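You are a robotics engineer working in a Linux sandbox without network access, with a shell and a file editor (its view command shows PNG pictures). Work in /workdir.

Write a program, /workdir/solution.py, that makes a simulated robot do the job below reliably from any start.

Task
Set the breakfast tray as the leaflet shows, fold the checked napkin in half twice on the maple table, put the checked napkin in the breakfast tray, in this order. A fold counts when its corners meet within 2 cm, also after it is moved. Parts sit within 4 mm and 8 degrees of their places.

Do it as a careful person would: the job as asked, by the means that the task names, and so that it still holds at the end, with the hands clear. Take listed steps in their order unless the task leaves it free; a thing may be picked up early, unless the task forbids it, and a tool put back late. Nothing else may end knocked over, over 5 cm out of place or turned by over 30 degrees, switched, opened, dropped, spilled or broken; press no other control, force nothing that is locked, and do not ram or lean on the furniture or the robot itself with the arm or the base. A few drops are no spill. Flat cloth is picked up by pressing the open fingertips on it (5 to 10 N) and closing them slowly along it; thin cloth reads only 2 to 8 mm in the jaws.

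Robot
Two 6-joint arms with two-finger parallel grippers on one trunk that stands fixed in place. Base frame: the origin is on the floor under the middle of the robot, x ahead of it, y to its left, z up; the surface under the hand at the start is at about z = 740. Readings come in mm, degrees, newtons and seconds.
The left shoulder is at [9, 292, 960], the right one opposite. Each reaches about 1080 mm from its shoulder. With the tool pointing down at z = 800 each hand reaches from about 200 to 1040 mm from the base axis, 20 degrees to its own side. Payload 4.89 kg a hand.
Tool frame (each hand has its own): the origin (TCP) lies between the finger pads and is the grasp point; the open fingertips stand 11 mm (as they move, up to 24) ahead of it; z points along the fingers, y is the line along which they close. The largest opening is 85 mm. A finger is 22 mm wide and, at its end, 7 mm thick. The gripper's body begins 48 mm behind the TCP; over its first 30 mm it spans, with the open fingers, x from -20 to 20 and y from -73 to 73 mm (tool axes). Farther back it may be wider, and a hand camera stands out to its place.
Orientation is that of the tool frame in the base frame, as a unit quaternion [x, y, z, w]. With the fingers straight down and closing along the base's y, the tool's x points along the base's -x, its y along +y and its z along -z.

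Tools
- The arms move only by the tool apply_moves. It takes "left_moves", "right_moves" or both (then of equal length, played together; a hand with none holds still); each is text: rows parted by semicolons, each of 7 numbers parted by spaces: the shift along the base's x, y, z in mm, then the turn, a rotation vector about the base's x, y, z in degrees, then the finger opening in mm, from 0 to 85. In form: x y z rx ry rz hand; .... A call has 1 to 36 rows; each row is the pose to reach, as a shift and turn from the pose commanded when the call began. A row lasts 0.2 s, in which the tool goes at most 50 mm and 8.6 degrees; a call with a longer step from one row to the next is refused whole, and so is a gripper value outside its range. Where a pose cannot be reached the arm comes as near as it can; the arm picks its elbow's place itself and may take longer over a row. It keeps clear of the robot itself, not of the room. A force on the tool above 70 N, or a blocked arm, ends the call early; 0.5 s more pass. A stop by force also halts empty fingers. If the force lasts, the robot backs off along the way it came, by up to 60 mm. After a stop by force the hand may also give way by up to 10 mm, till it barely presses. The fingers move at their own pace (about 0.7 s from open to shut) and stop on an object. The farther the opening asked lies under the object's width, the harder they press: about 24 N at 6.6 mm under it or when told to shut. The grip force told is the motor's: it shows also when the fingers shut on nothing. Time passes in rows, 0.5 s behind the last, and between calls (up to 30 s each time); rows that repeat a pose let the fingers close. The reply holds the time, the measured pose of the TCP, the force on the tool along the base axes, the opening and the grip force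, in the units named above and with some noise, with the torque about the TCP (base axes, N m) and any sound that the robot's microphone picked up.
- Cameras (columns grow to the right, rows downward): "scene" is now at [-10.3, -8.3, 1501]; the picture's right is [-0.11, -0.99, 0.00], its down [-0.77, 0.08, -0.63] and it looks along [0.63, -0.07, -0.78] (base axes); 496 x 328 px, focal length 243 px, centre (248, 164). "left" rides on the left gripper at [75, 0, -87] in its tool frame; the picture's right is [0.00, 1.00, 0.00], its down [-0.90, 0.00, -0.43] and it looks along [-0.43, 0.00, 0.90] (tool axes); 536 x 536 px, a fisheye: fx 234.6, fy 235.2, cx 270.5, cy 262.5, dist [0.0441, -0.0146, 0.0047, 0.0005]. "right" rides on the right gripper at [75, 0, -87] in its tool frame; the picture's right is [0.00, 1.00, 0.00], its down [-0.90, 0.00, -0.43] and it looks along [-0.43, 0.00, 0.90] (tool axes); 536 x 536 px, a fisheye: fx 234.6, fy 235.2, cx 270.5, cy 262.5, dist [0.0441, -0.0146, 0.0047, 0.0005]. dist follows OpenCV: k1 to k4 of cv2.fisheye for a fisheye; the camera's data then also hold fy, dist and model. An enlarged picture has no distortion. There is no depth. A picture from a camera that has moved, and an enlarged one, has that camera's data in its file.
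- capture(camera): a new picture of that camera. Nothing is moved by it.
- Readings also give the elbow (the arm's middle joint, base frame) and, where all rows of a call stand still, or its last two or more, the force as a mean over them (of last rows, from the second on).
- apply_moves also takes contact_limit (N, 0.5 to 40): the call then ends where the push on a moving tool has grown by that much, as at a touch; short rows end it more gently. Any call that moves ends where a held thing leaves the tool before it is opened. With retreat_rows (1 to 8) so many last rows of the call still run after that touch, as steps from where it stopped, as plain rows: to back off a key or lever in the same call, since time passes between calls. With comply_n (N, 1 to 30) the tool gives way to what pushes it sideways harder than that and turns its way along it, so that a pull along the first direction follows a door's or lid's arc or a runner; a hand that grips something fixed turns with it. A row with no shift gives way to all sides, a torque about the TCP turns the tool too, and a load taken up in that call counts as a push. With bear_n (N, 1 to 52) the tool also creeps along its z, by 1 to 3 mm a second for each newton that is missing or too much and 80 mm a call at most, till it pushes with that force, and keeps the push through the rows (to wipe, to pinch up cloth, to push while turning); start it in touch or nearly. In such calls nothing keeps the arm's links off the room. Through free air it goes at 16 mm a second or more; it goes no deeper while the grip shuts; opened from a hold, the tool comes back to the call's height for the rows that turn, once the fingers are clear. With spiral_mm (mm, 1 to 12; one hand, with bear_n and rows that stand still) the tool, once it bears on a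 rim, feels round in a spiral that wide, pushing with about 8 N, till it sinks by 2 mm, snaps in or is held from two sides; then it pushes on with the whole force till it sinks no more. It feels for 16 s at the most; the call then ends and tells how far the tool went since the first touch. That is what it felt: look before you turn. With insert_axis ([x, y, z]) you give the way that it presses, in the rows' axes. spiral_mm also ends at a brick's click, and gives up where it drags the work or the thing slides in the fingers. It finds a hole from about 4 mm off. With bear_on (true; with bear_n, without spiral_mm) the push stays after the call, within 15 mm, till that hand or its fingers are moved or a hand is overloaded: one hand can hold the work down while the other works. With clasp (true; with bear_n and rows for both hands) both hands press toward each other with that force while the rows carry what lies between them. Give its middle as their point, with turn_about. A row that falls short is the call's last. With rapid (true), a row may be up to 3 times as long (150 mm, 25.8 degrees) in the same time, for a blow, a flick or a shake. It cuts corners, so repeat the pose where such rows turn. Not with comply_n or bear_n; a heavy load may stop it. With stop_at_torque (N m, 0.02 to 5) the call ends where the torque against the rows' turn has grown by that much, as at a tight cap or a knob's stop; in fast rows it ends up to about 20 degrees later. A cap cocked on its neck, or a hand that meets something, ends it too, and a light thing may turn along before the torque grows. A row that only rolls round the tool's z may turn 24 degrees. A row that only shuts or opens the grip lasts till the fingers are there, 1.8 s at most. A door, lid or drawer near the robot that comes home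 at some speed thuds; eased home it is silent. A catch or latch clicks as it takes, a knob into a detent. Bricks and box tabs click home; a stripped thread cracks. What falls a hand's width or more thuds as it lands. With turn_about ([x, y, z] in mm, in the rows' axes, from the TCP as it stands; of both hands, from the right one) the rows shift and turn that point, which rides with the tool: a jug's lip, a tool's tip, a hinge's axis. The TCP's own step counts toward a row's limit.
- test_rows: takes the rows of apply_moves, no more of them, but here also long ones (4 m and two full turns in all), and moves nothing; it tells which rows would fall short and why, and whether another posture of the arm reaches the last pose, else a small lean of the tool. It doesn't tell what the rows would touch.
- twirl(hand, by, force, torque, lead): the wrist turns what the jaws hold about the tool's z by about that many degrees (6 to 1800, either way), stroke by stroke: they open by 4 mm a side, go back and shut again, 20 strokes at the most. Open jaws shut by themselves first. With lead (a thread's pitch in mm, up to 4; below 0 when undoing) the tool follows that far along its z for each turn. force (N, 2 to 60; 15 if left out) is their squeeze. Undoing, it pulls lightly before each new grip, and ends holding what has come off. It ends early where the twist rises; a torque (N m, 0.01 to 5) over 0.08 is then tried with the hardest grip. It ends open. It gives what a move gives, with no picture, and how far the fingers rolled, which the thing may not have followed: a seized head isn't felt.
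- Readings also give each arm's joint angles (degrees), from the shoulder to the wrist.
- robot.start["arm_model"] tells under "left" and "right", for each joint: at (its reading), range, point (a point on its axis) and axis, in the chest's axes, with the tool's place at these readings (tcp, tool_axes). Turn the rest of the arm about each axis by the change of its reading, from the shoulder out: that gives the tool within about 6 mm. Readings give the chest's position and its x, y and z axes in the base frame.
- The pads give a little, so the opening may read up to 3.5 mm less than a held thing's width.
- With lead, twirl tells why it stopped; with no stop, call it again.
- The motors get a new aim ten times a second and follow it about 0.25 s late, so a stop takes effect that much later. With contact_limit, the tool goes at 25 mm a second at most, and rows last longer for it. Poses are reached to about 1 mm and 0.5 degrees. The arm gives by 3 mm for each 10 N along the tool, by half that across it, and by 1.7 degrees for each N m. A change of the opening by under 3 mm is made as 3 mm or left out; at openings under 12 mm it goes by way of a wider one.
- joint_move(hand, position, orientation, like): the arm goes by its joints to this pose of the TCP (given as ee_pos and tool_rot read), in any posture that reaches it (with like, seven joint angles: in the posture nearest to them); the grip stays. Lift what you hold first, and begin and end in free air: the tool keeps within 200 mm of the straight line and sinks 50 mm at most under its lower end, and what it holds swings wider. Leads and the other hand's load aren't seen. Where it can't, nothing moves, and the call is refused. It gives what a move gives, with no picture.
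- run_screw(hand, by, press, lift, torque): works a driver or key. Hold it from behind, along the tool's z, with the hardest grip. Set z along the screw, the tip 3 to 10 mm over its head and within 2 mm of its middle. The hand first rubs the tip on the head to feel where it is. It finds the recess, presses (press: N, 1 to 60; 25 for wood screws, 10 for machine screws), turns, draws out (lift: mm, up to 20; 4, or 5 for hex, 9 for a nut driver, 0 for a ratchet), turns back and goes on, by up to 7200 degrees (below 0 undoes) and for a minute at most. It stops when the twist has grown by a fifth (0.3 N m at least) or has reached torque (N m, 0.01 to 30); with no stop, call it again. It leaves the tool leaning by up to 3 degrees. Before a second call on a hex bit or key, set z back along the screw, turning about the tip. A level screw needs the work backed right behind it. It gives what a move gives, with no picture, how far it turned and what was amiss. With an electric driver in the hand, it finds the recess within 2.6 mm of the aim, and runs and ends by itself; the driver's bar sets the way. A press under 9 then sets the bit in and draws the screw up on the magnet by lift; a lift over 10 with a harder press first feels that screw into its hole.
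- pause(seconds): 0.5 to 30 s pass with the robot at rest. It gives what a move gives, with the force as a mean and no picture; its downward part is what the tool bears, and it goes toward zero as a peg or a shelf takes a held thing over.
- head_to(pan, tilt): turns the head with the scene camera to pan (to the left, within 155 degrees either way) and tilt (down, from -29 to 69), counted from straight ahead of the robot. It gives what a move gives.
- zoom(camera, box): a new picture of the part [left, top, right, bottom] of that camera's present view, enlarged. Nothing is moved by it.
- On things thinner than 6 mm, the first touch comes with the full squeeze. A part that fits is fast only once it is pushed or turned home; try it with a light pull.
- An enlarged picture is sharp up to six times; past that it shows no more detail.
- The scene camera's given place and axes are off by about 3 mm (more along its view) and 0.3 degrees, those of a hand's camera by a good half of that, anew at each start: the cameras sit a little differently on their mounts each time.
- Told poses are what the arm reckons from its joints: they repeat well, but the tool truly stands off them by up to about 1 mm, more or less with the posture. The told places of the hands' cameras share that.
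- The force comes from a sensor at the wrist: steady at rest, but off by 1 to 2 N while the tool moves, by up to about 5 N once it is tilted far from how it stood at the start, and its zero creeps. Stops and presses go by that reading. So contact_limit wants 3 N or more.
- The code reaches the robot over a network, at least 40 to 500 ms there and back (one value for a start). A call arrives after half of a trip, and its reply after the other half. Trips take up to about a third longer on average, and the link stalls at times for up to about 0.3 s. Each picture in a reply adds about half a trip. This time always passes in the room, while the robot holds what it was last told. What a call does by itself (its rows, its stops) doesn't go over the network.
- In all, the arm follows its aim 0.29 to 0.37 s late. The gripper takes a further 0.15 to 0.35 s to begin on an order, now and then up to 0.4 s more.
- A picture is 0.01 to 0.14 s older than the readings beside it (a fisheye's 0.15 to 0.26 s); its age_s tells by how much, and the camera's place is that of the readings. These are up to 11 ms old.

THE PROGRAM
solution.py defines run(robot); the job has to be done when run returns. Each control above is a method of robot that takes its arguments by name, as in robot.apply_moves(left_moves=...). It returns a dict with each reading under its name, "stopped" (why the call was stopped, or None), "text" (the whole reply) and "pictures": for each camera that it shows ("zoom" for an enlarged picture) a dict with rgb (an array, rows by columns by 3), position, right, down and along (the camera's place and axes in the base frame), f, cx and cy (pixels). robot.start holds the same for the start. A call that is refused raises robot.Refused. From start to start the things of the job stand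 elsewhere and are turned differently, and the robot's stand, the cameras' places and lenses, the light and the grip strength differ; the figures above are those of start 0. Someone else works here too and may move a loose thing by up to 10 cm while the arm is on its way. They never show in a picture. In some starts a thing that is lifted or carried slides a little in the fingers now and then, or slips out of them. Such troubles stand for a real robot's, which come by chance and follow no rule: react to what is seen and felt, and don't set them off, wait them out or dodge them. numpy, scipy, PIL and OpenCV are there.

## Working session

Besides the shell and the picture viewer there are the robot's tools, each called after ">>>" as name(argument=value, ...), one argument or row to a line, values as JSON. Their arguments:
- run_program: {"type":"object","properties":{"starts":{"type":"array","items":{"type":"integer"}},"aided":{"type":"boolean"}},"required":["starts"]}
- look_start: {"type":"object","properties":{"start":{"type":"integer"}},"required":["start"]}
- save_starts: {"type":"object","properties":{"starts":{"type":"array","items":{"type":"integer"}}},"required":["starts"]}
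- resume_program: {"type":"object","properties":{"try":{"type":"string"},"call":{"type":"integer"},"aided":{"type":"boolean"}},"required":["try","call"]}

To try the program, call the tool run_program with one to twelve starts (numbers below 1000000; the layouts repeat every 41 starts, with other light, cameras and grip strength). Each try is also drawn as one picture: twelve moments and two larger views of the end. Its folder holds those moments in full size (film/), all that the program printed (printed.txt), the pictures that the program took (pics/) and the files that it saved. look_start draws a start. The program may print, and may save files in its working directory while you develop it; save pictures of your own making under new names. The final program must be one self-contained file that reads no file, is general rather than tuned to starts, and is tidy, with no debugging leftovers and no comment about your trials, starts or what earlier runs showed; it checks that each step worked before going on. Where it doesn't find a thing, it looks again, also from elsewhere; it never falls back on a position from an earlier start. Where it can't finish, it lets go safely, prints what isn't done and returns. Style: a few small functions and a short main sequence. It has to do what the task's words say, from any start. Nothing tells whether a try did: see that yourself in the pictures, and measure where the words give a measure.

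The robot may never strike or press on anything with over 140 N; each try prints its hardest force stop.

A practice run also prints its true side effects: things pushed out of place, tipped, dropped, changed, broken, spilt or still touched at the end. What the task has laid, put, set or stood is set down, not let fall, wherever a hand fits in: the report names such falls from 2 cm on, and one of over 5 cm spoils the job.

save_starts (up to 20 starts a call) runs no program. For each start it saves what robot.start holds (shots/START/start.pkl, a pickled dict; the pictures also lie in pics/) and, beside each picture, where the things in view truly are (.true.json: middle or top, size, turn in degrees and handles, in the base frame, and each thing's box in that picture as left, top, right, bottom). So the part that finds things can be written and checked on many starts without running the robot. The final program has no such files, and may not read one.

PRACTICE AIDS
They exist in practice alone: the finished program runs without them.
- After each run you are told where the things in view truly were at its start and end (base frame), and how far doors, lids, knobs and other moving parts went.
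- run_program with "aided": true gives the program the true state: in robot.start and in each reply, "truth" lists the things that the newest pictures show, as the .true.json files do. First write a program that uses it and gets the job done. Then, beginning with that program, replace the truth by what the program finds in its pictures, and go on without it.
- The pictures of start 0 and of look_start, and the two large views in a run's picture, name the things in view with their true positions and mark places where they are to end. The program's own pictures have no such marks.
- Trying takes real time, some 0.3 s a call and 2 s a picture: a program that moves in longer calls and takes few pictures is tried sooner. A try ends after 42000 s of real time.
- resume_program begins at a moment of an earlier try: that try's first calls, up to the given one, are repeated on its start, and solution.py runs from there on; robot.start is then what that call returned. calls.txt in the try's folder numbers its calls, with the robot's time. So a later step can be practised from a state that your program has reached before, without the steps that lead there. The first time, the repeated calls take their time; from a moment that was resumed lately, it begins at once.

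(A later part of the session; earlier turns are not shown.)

```bash
cd /workdir && wc -l src/*.py
```

```text
  265 src/a_base.py
  285 src/b2_set.py
  297 src/b_tray.py
  249 src/c_see.py
  411 src/d_act.py
  214 src/e_napkin.py
   36 src/f_main.py
 1757 total
```

```bash
cd /workdir && cat src/a_base.py src/b_tray.py
```

```text
"""Set the breakfast tray, fold the checked napkin twice and lay it in the tray."""
from dataclasses import dataclass, field, replace
from itertools import permutations, product

import cv2
import numpy as np
from scipy import ndimage
from scipy.optimize import least_squares
from scipy.spatial.transform import Rotation

HANDS = ('left', 'right')
SIGN = {'left': 1, 'right': -1}
KEEP = np.nan
TABLE = 740.0           # height of the table top
TOUCH = TABLE + 24.5    # height of the TCP when nearly shut fingertips rest on the table
ARM_BASE = {'left': np.array([60.0, 420.0]), 'right': np.array([60.0, -420.0])}
PARK = {'left': (400, 480), 'right': (400, -600)}
HIGH = 1065.0           # height of a parked hand


class Trouble(Exception):
    """A step cannot be finished."""


# ---------------------------------------------------------------- plane geometry

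def unit(v):
    return np.asarray(v, float) / np.linalg.norm(v)


def perp(v):
    return np.array([-v[1], v[0]])


def heading(degrees):
    return np.array([np.cos(np.radians(degrees)), np.sin(np.radians(degrees))])


def bearing(v):
    return float(np.degrees(np.arctan2(v[1], v[0])))


def wrap(value, period):
    return (value + period / 2) % period - period / 2


def dist(a, b):
    return float(np.linalg.norm(np.subtract(a, b)))


# ---------------------------------------------------------------- arms and cameras

def pose(xy=(KEEP, KEEP), z=KEEP, yaw=KEEP, tilt=KEEP, lean=KEEP, grip=KEEP):
    """A hand's way point; what is left out stays as it is.

    The fingers point down and close across the heading `yaw`. `tilt` swings them toward that
    heading, `lean` swings them to its left. The camera sits on the side opposite the heading.
    """
    return np.array([xy[0], xy[1], z, yaw, tilt, lean, grip], float)


def attitude(p):
    return Rotation.from_euler('ZXY', [p[3], p[5], 180 - p[4]], degrees=True)


def aim(point, back, yaw, tilt, grip=KEEP, lean=0.0):
    """The way point from which the fingers point at a place, `back` mm away."""
    way = pose(point[:2], point[2], yaw, tilt, lean, grip)
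    way[:3] -= attitude(way).apply([0, 0, back])
    return way


def finger_length(opening):
    """How far the fingertips stand ahead of the TCP."""
    return float(np.interp(opening, (0, 41, 60, 72, 85), (TOUCH - TABLE, 23.5, 20.5, 16.7, 11)))


def easy_yaw(hand, xy, yaw):
    """Of the two headings that close the fingers along the same line, the one that suits the arm."""
    outward = bearing(xy - ARM_BASE[hand])
    return outward + wrap(yaw - outward, 180)


def project(picture, points):
    d = np.asarray(points, float) - picture['position']
    x, y, z = d @ picture['right'], d @ picture['down'], d @ picture['along']
    if picture.get('model') == 'fisheye':
        radius = np.hypot(x, y) + 1e-9
        angle = np.arctan2(radius, z)
        scale = angle * np.polyval([*picture['dist'][::-1], 1], angle ** 2) / radius
    else:
        scale = 1 / np.maximum(z, 1e-3)
    return np.stack([picture['cx'] + picture['f'] * x * scale,
                     picture['cy'] + picture.get('fy', picture['f']) * y * scale], -1)


class Rig:
    """The robot, driven by absolute way points."""

    def __init__(self, robot):
        self.robot, self.reply = robot, robot.start
        self.yaw = {hand: 0.0 for hand in HANDS}
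        self.grip = {hand: min(85.0, self.width(hand)) for hand in HANDS}
        self.cameras = dict(robot.start['pictures'])
        self.mounted = {hand: (self.position(hand), self.rotation(hand)) for hand in HANDS}
        self.offset = {camera: np.zeros(3) for camera in (*HANDS, 'scene')}

    def position(self, hand):
        return np.array(self.reply[hand + '_ee_pos'], float)

    def rotation(self, hand):
        return Rotation.from_quat(self.reply[hand + '_tool_rot'])

    def width(self, hand):
        return self.reply[hand + '_gripper_width']

    def pose(self, hand):
        upright = self.rotation(hand) * Rotation.from_euler('Y', -180, degrees=True)
        yaw, lean, tilt = upright.as_euler('ZXY', degrees=True)
        yaw = self.yaw[hand] + wrap(yaw - self.yaw[hand], 360)
        return np.array([*self.position(hand), yaw, -tilt, lean, self.grip[hand]])

    def move(self, step=40, left=None, right=None, **options):
        """Take one hand or both through way points; tells why the move stopped early, if it did."""
        ways = {hand: np.atleast_2d(way) for hand, way in zip(HANDS, (left, right)) if way is not None}
        rapid = options.get('rapid')
        paths = {hand: [self.pose(hand)] for hand in ways}
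        for k in range(max(map(len, ways.values()))):
            legs = {hand: np.nan_to_num((way[k] if k < len(way) else pose()) - paths[hand][-1])
                    for hand, way in ways.items()}
            count = max(max(np.linalg.norm(leg[:3]) / step, np.abs(leg[3:6]).sum() / (20 if rapid else 8))
                        for leg in legs.values())
            count = max(1, int(np.ceil(count)))
            for hand, leg in legs.items():
                start = paths[hand][-1]
                paths[hand] += [start + leg * (i + 1) / count for i in range(count)]
                if rapid:
                    paths[hand].append(start + leg)
        for first in range(1, len(next(iter(paths.values()))), 36):
            stopped = self.send({hand: path[first:first + 36] for hand, path in paths.items()}, options)
            if stopped:
                return stopped
        return None

    def travel(self, **ways):
        """A quick move through free air."""
        return self.move(step=100, rapid=True, **ways)

    def insist(self, step=40, **ways):
        """A move that goes on to its last way point when it is cut short, as by a slip."""
        if self.move(step, **ways):
            self.move(step, **{hand: np.atleast_2d(way)[-1] for hand, way in ways.items()})

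    def rows(self, paths):
        rows = {}
        for hand, path in paths.items():
            origin, back, turn, table = self.position(hand), self.rotation(hand).inv(), np.zeros(3), []
            for way in path:
                short = (attitude(way) * back).as_rotvec(degrees=True)
                turn = min(short, short * (1 - 360 / max(np.linalg.norm(short), 1)), key=lambda v: dist(v, turn))
                table.append((*(way[:3] - origin), *turn, np.clip(np.nan_to_num(way[6], nan=self.grip[hand]), 0, 85)))
            rows[hand + '_moves'] = '; '.join(' '.join(f'{v:.2f}' for v in row) for row in table)
        return rows

    def reaches(self, **paths):
        return 'fall short' not in self.robot.test_rows(**self.rows(paths))['text']

    def send(self, paths, options):
        self.reply = self.robot.apply_moves(**self.rows(paths), **options)
        for hand, path in paths.items():
            self.yaw[hand], self.grip[hand] = path[-1][3], path[-1][6]
        return self.reply['stopped']

    def capture(self, camera):
        self.cameras[camera] = self.robot.capture(camera=camera)['pictures'][camera]
        if camera in HANDS:
            self.mounted[camera] = self.position(camera), self.rotation(camera)
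        return self.cameras[camera]

    def camera(self, name):
        """A camera's data at its present place."""
        data = dict(self.cameras[name])
        if name in HANDS:
            origin, rotation = self.mounted[name]
            turn = self.rotation(name) * rotation.inv()
            data.update({axis: turn.apply(np.array(data[axis])) for axis in ('right', 'down', 'along')})
            data['position'] = self.position(name) + turn.apply(data['position'] - origin)
        return data

    def zoom(self, camera, xy, half, z=TABLE):
        """An enlarged picture of a level square."""
        data = self.camera(camera)
        seen = project(data, [(xy[0] + a, xy[1] + b, z) for a in (-half, half) for b in (-half, half)])
        size = np.array(data['rgb'].shape[1::-1])
        low = np.clip(seen.min(0), 0, size - 24)
        high = np.clip(seen.max(0), low + 24, size)
        picture = dict(self.robot.zoom(camera=camera, box=[int(v) for v in (*low, *high)])['pictures']['zoom'])
        offset = self.offset[camera]
        picture['position'] = picture['position'] + (self.rotation(camera).apply(offset) if camera in HANDS else offset)
        return picture

    def tiles(self, camera, xy, half, z=TABLE):
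        """The same in four quarters, for more detail."""
        steps = (-half / 2, half / 2)
        return [self.zoom(camera, (xy[0] + a, xy[1] + b), half / 2 + 12, z) for a in steps for b in steps]


# ---------------------------------------------------------------- top views

def blur(image, sigma):
    return cv2.GaussianBlur(np.asarray(image, np.float32), (0, 0), sigma)


def morph(mask, operation, radius):
    disc = cv2.getStructuringElement(cv2.MORPH_ELLIPSE, (2 * int(radius) + 1,) * 2)
    return cv2.morphologyEx(mask.astype(np.uint8), operation, disc) > 0


def away(mask):
    return cv2.distanceTransform((~mask).astype(np.uint8), cv2.DIST_L2, 5)


def largest(mask, weight=None):
    labels, count = ndimage.label(mask)
    if not count:
        return mask
    return labels == 1 + np.argmax(ndimage.sum(mask if weight is None else weight, labels, range(1, count + 1)))


class Top:
    """Pictures laid on a level plane; rows run along x, columns along y.

    `light`, `red` and `yellow` are logarithms of the brightness and of two colour ratios, less
    their values on the bare table, so they depend neither on exposure nor on colour cast.
    """

    def __init__(self, pictures, centre, half, z=TABLE + 2, scale=1.0):
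        self.z, self.scale, self.origin = z, scale, np.asarray(centre[:2], float) - half
        self.eye = np.asarray(pictures[0]['position'])
        steps = np.arange(int(2 * half / scale)) * scale
        grid = np.broadcast_arrays(self.origin[0] + steps[:, None], self.origin[1] + steps[None, :], float(z))
        total = weight = 0
        for picture in pictures:
            u, v = np.moveaxis(project(picture, np.stack(grid, -1)) - 0.5, -1, 0).astype(np.float32)
            rows, columns = picture['rgb'].shape[:2]
            share = np.clip(np.minimum(np.minimum(u, columns - 1 - u), np.minimum(v, rows - 1 - v)), 0, 40)
            total = total + share[..., None] * cv2.remap(np.ascontiguousarray(picture['rgb']), u, v, cv2.INTER_LINEAR)
            weight = weight + share
        self.seen = weight > 0
        self.rgb = total / np.maximum(weight, 1e-6)[..., None]
        level = np.clip(blur(self.rgb, 1) / 255, 0.02, 0.985)
        r, g, b = np.moveaxis(np.log(level) - 0.18 * np.log(1 - level ** 4), -1, 0)
        rough = blur(np.abs(blur(g - b, 2) - blur(g - b, 8)), 6)
        plain = self.seen & (rough < 0.035) & (g - b > 0.15)
        plain = plain if plain.any() else np.ones_like(plain)
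        bare = plain & (r > np.percentile(r[plain], 80) - 0.25)
        self.light, self.red, self.yellow = (c - np.median(c[bare]) for c in (r, r - g, g - b))

    def world(self, cells):
        return self.origin + np.asarray(cells, float) * self.scale

    def at(self, image, xy):
        cells = (np.asarray(xy) - self.origin) / self.scale
        flat = cells.reshape(-1, 2).T
        return ndimage.map_coordinates(np.asarray(image, np.float32), flat, order=1).reshape(cells.shape[:-1])


# ---------------------------------------------------------------- seeing the table, the trays and the parts

FLOOR = TABLE + 4.5     # floor of either tray
BLOCK = TABLE + 17      # top of the block with the holes
HOLES = ((-88.3, 21), (-22.5, 21), (37.9, 16), (93.4, 16))    # place along the row, radius
ROW = 120.9             # distance of the row from the tray's middle
EGG_RADII = (21.1, 24.7, 31.3)      # across, to the blunt end, to the point
EGG_SEAT = 25.0         # height of an egg's foot above that of its cup
MIDDLE = np.array([740.0, -150.0])      # about the middle of the table
UP = np.array([0.0, 0.0, 1.0])


@dataclass
class Tray:
    centre: np.ndarray
    yaw: float
    size: tuple = (250, 330)

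    def at(self, along, across):
        return self.centre + along * heading(self.yaw) + across * heading(self.yaw + 90)

    @property
    def middle(self):
        """The middle of the free floor beside the block."""
        return self.at(0, -39)

    def hole(self, k):
        return self.at(HOLES[k][0], ROW)

    def depth(self, xy):
        """How far a place lies inside the outline; below 0 outside."""
        offset = np.asarray(xy) - self.centre
        return np.minimum(self.size[0] / 2 - np.abs(offset @ heading(self.yaw)),
                          self.size[1] / 2 - np.abs(offset @ heading(self.yaw + 90)))


@dataclass
class Bench:
    front: np.ndarray   # middle of the table's front edge
    tray: Tray
    side: Tray
    seats: dict = field(default_factory=dict)   # where the part in each hole was last seen

    def note_seat(self, k, foot):
        self.seats[k] = foot
        self.tray.centre += (foot[:2] - self.tray.hole(k)) / 2

    @property
    def lane(self):
        """The place on the front edge behind which the napkin is folded."""
        return np.array([self.front[0], max(self.front[1] + 45, -60)])

    def ground(self, xy):
        return FLOOR if max(self.tray.depth(xy), self.side.depth(xy)) > 0 else TABLE

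    def free(self, xy, closing):
        """Whether both fingertips of a pinch come down on the table or on a tray's floor, clear of the rest."""
        tips = xy + np.outer((-24, 24), closing)
        depths = [tray.depth(tips) for tray in (self.tray, self.side)]
        return (tips[:, 0].min() > self.front[0] + 5 and all(d.max() < -16 or d.min() > 26 for d in depths)
                and min(dist(xy, self.tray.hole(k)) for k in range(4)) > 100)


@dataclass
class Kind:
    """A round part. It is gripped `waist` above its foot, `ahead` in front of the TCP."""
    name: str
    profile: tuple      # heights and radii of what shows
    width: float
    waist: float
    ahead: float
    clear: float        # least score of a sighting

    @property
    def height(self):
        return self.profile[-1][0]


CUP = Kind('egg cup', ((0, 19.5), (21, 19.5), (22, 22), (43.5, 24.5)), 49, 43, 0, 0.4)
EGG = Kind('egg', ((18, 20), (24, 21), (34, 20), (42, 17.3), (49, 12.8), (54, 6.3), (55.5, 1)), 41, 24.2, 15, 0.17)
SALT = Kind('salt shaker', ((0, 14.5), (56.5, 14.5)), 30, 44, 0, 0.06)
PEPPER = Kind('pepper shaker', SALT.profile, 30, 44, 0, 0.06)


def cells(top, radius):
    steps = np.arange(-int(radius / top.scale), int(radius / top.scale) + 1) * top.scale
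    return np.dstack(np.meshgrid(steps, steps, indexing='ij'))


def contrast(image, depth, band):
    """How much higher an image is just inside a shape than just outside; `depth` is 0 on its outline."""
    weight = depth * np.exp(-(depth / band) ** 2 / 2)
    weight /= np.where(weight > 0, weight[weight > 0].sum(), -weight[weight < 0].sum())
    return cv2.filter2D(np.asarray(image, np.float32), -1, weight.astype(np.float32))


def peaks(top, score, centre, radius, least):
    """The places near a centre where a score has a high point above `least`, the highest first."""
    high = np.argwhere((score == ndimage.maximum_filter(score, int(25 / top.scale))) & (score > least) & top.seen)
    found = []
    for cell in sorted(high, key=lambda cell: -score[tuple(cell)]):
        if dist(top.world(cell), centre[:2]) < radius:
            patch = cv2.getRectSubPix(np.asarray(score, np.float32), (5, 5), tuple(map(float, cell[::-1])))
            patch = cv2.resize(patch, (25, 25), interpolation=cv2.INTER_CUBIC)
            found.append(top.world(cell + (np.array(np.unravel_index(patch.argmax(), patch.shape)) - 12) / 5))
    return found


def see_rectangle(top, image, size, least):
    """The tray of a size inside whose outline an image is higher than outside."""
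    grid = cells(top, np.hypot(*size) / 2 + 30)

    def fit(yaw):
        score = contrast(image * top.seen, Tray(0, yaw, size).depth(grid) + 6, 8)
        return score.max(), yaw, np.unravel_index(score.argmax(), score.shape)

    rough = max(map(fit, range(0, 180, 4)))[1]
    score, yaw, cell = max(map(fit, np.arange(rough - 3, rough + 3.1, 0.5)))
    return Tray(top.world(cell), yaw, size) if score > least else None


def hole_score(top, k, band):
    return contrast(-top.light, HOLES[k][1] - np.linalg.norm(cells(top, 35), axis=-1), band)


def see_tray(top, known=None):
    """The breakfast tray: darker and redder than the table. Its holes tell which way round it is."""
    brown = np.clip(np.minimum(top.red * 14, -top.light * 3), 0, 1) * (top.yellow > -0.15)
    tray = see_rectangle(top, brown, (250, 330), 0.25)
    if tray is None or known:
        return tray and Tray(tray.centre, known.yaw + wrap(tray.yaw - known.yaw, 180))
    scores, shifts = [hole_score(top, k, 3) for k in range(4)], cells(top, 21).reshape(-1, 2)

    def fit(yaw):
        score = np.min([top.at(scores[k], Tray(tray.centre + shifts, yaw).hole(k)) for k in range(4)], 0)
        return score.max(), yaw, score.argmax()

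    _, yaw, k = max(fit(tray.yaw + half + turn) for half in (0, -180) for turn in range(-3, 4))
    return Tray(tray.centre + shifts[k], yaw)


def see_side_tray(top):
    grey = (top.yellow < -0.25) & (np.abs(top.red + 0.25) < 0.15) & (top.light < -0.2)
    return see_rectangle(top, grey, (280, 330), 0.35)


def see_front(top):
    """The middle of the table's front edge; the wood that is seen begins with the front face below it."""
    wood = (top.seen & (np.abs(top.red) < 0.2) & (np.abs(top.yellow) < 0.2) & (top.light > -0.8))
    wood = largest(morph(wood, cv2.MORPH_OPEN, 15 / top.scale))
    columns = wood.sum(0) * top.scale > 150
    front = np.median(wood.argmax(0)[columns])
    rows = wood[int(front + 200 / top.scale):int(front + 750 / top.scale)]
    return top.world((front - 0.5, np.median(rows.argmax(1)))) + (10, 648)


def silhouette(top, profile, foot, axis=UP):
    """How far the cells around the foot of a round part lie inside its outline."""
    side, turns = unit(np.cross(axis, (1, 1, 1))), np.array([heading(a) for a in range(0, 360, 5)])
    ring = turns @ np.array([side, np.cross(axis, side)])
    rays = np.vstack([foot + height * axis + radius * ring for height, radius in profile]) - top.eye
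    points = top.eye[:2] + rays[:, :2] * (top.z - top.eye[2]) / rays[:, 2:] - foot[:2]
    return np.min((points @ turns.T).max(0) - cells(top, 75) @ turns.T, axis=-1)


def colour(top, kind):
    """An image in which a kind of part stands out: cups are blue, eggs reddish, the salt is white, the pepper black."""
    blue = top.light - top.red - top.yellow
    return {CUP.name: -top.red - top.yellow, EGG.name: top.red,
            SALT.name: np.clip(blue, 0, 0.6), PEPPER.name: np.clip(-blue - 0.8, 0, 0.6)}[kind.name]


def dot_rings(top):
    """Responds to the six holes in a shaker's cap."""
    level = np.log(blur(top.rgb[..., 1], 0.4 / top.scale) + 8)
    disc = cv2.getStructuringElement(cv2.MORPH_ELLIPSE, (2 * int(2.5 / top.scale) + 1,) * 2)
    dots = blur(cv2.morphologyEx(level, cv2.MORPH_BLACKHAT, disc), 0.5 / top.scale)

    def ring(first):
        shifts = (5.5 / top.scale * heading(a) for a in range(first, first + 360, 60))
        return [cv2.warpAffine(dots, np.array([[1, 0, b], [0, 1, a]]), dots.shape[::-1]) for a, b in shifts]

    return np.max([np.min(ring(a), 0) - np.mean(ring(a + 30), 0) for a in range(0, 60, 10)], 0)


def is_white(picture, xy, foot):
    """Tells the salt from the pepper by the side that faces the camera."""
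    facing = bearing(picture['position'][:2] - xy)
    side = [(*(xy + 15 * heading(facing + a)), foot + z) for a in (-25, 0, 25) for z in (18, 25, 32)]
    cap = [(*(xy + 10 * heading(a)), foot + SALT.height) for a in range(0, 360, 45)]
    levels = [ndimage.map_coordinates(picture['rgb'][..., 2], project(picture, p).T[::-1], order=0) for p in (side, cap)]
    return np.median(levels[0]) > 0.7 * np.median(levels[1])


def see_shapes(picture, kind, foot, radius, scale=0.5):
    """The feet of the upright parts of a kind's shape within `radius` of `foot`."""
    shaker = kind in (SALT, PEPPER)
    top = Top([picture], foot, radius + 55, foot[2] + (kind.height if shaker else kind.waist), scale)
    if shaker:
        score = dot_rings(top)
    else:
        score = contrast(colour(top, kind), silhouette(top, kind.profile, foot), 3 * scale)
    score = np.where(morph(top.seen, cv2.MORPH_ERODE, 30 / scale), score, 0)
    return [np.array([*xy, foot[2]]) for xy in peaks(top, score, foot, radius, kind.clear)]


def see_parts(picture, kind, foot, radius, scale=0.5):
    return [seen for seen in see_shapes(picture, kind, foot, radius, scale)
            if kind not in (SALT, PEPPER) or is_white(picture, seen[:2], seen[2]) == (kind is SALT)]


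def see_blots(pictures, kind):
    """Places on the table with a kind's colour and size, whichever way up the part is; the clearest first."""
    top = Top(pictures, MIDDLE, 700, TABLE + 20, 2.0)
    return peaks(top, contrast(colour(top, kind), 20 - np.linalg.norm(cells(top, 60), axis=-1), 8), MIDDLE, 700, 0.1)


def see_fallen(picture, kind, ground):
    """The middle of a cup or shaker near a place and the way from its foot to its top, if it does not stand upright."""
    top = Top([picture], ground, 85, ground[2] + 20, 0.8)
    body = kind.profile if kind is CUP else ((0, 14.5), (44.5, 14.5))

    def fit(axis):
        middle = ground + UP * (kind.height / 2 if axis[2] else np.mean(np.transpose(kind.profile)[1]))
        foot = middle - axis * kind.height / 2
        score = contrast(colour(top, kind), silhouette(top, body, foot, axis), 2)
        score += 0.3 * contrast(-top.yellow, silhouette(top, kind.profile, foot, axis), 2)
        score *= morph(top.seen, cv2.MORPH_ERODE, 12)
        found = top.world(np.unravel_index(score.argmax(), score.shape))
        return score.max(), np.r_[found + (middle - foot)[:2], middle[2]], axis

    score, middle, axis = max(map(fit, [UP, -UP] + [np.r_[heading(a), 0] for a in range(0, 360, 10)]), key=lambda f: f[0])
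    return (middle, axis) if score > 0.25 and axis[2] < 1 else None


def see_hole(picture, k, xy, radius):
    top = Top([picture], xy, radius + 32, BLOCK, 0.4)
    return next(iter(peaks(top, hole_score(top, k, 0.8), xy, radius, 0.25)), None)


def egg_outline(eye, centre, axis):
    """Points of an egg's outline as a camera sees it, and the outward directions there."""
    view = unit(centre - eye)
    side, turn = unit(np.cross(view, (0, 0, 1))), np.linspace(0, 2 * np.pi, 90, endpoint=False)[:, None]
    normal = np.cos(turn) * side + np.sin(turn) * np.cross(side, view) - view * 23 / dist(centre, eye)
    across, rise = EGG_RADII[0], normal @ axis
    length = np.where(rise > 0, EGG_RADII[2], EGG_RADII[1])
    point = across ** 2 * normal + ((length ** 2 - across ** 2) * rise)[:, None] * axis
    return centre + point / np.sqrt((point * normal).sum(1))[:, None], normal


def first_edges(picture, tint, points, normals, reach):
    """For lines that start inside a plain shape: how far from their points the shape ends, and whether it does."""
    steps = np.arange(-reach - 0.5, reach + 0.6, 0.125)
    cells = project(picture, points[:, None] + steps[:, None] * normals[:, None]) - 0.5
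    lines = cv2.remap(tint, *np.moveaxis(cells, -1, 0).astype(np.float32), cv2.INTER_LINEAR)
    slope = np.linalg.norm(lines[:, 8:] - lines[:, :-8], axis=2)
    edge = (slope == ndimage.maximum_filter1d(slope, 9)) & (slope > 0.06)
    return steps[edge.argmax(1) + 4], edge.any(1)


def fit_egg(pictures, tints, guess, axis, rim):
    """Fit an egg's outline above a rim; tells the share of it that lies on edges, the egg's centre and its axis."""
    def outlines(state):
        return [egg_outline(picture['position'], centre, unit(state[:3]))
                for picture, centre in zip(pictures, state[3:].reshape(-1, 3))]

    def misfit(state):
        gaps = [((points - edges) * normals).sum(1)[valid] for (points, normals), (edges, valid) in zip(outlines(state), seen)]
        return np.concatenate([*gaps, 0.1 * (state[:3] - start[:3]), 0.03 * (state[3:] - start[3:])])

    state = start = np.r_[axis, np.tile(guess, len(pictures))]
    for reach, play in ((8, 2), (6, 1), (4, 0.4), (2, 0.15), (1, 0.08)):
        seen, count = [], 0
        for picture, tint, (points, normals) in zip(pictures, tints, outlines(state)):
            offsets, found = first_edges(picture, tint, points, normals, reach)
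            seen.append((points + offsets[:, None] * normals, found & (points[:, 2] > rim + 1)))
            count += np.sum(points[:, 2] > rim + 1)
        state = least_squares(misfit, state, loss='cauchy', f_scale=play, max_nfev=25).x
    return np.sum(np.abs(misfit(state)[:-len(state)]) < 0.15) / max(count, 80), state[3:].reshape(-1, 3).mean(0), unit(state[:3])


def see_egg(pictures, guess, rim):
    """The centre of an egg in its cup, and its slant from the upright in degrees along x and y."""
    levels = [np.log(blur(picture['rgb'], 1.2) + 8) for picture in pictures]
    tints = [2 * level - 1.65 * level.mean(2, keepdims=True) for level in levels]
    starts = [(0, (0, 0, 1)), (6, (0, 0, -1))]
    starts += [(rise, (*(side * heading(a)), up)) for rise, side, up in ((0, 0.3, 0.95), (8, 1, 0)) for a in range(0, 360, 60)]
    fits = []
    for rise, axis in starts:
        fits.append(fit_egg(pictures, tints, guess + (0, 0, rise), axis, rim))
        share, centre, axis = max(fits, key=lambda fit: fit[0])
        if share > 0.9 and len(fits) > 1:
            break
    return (centre, unit(axis[:2]) * np.degrees(np.arccos(axis[2]))) if share > 0.5 else None
```

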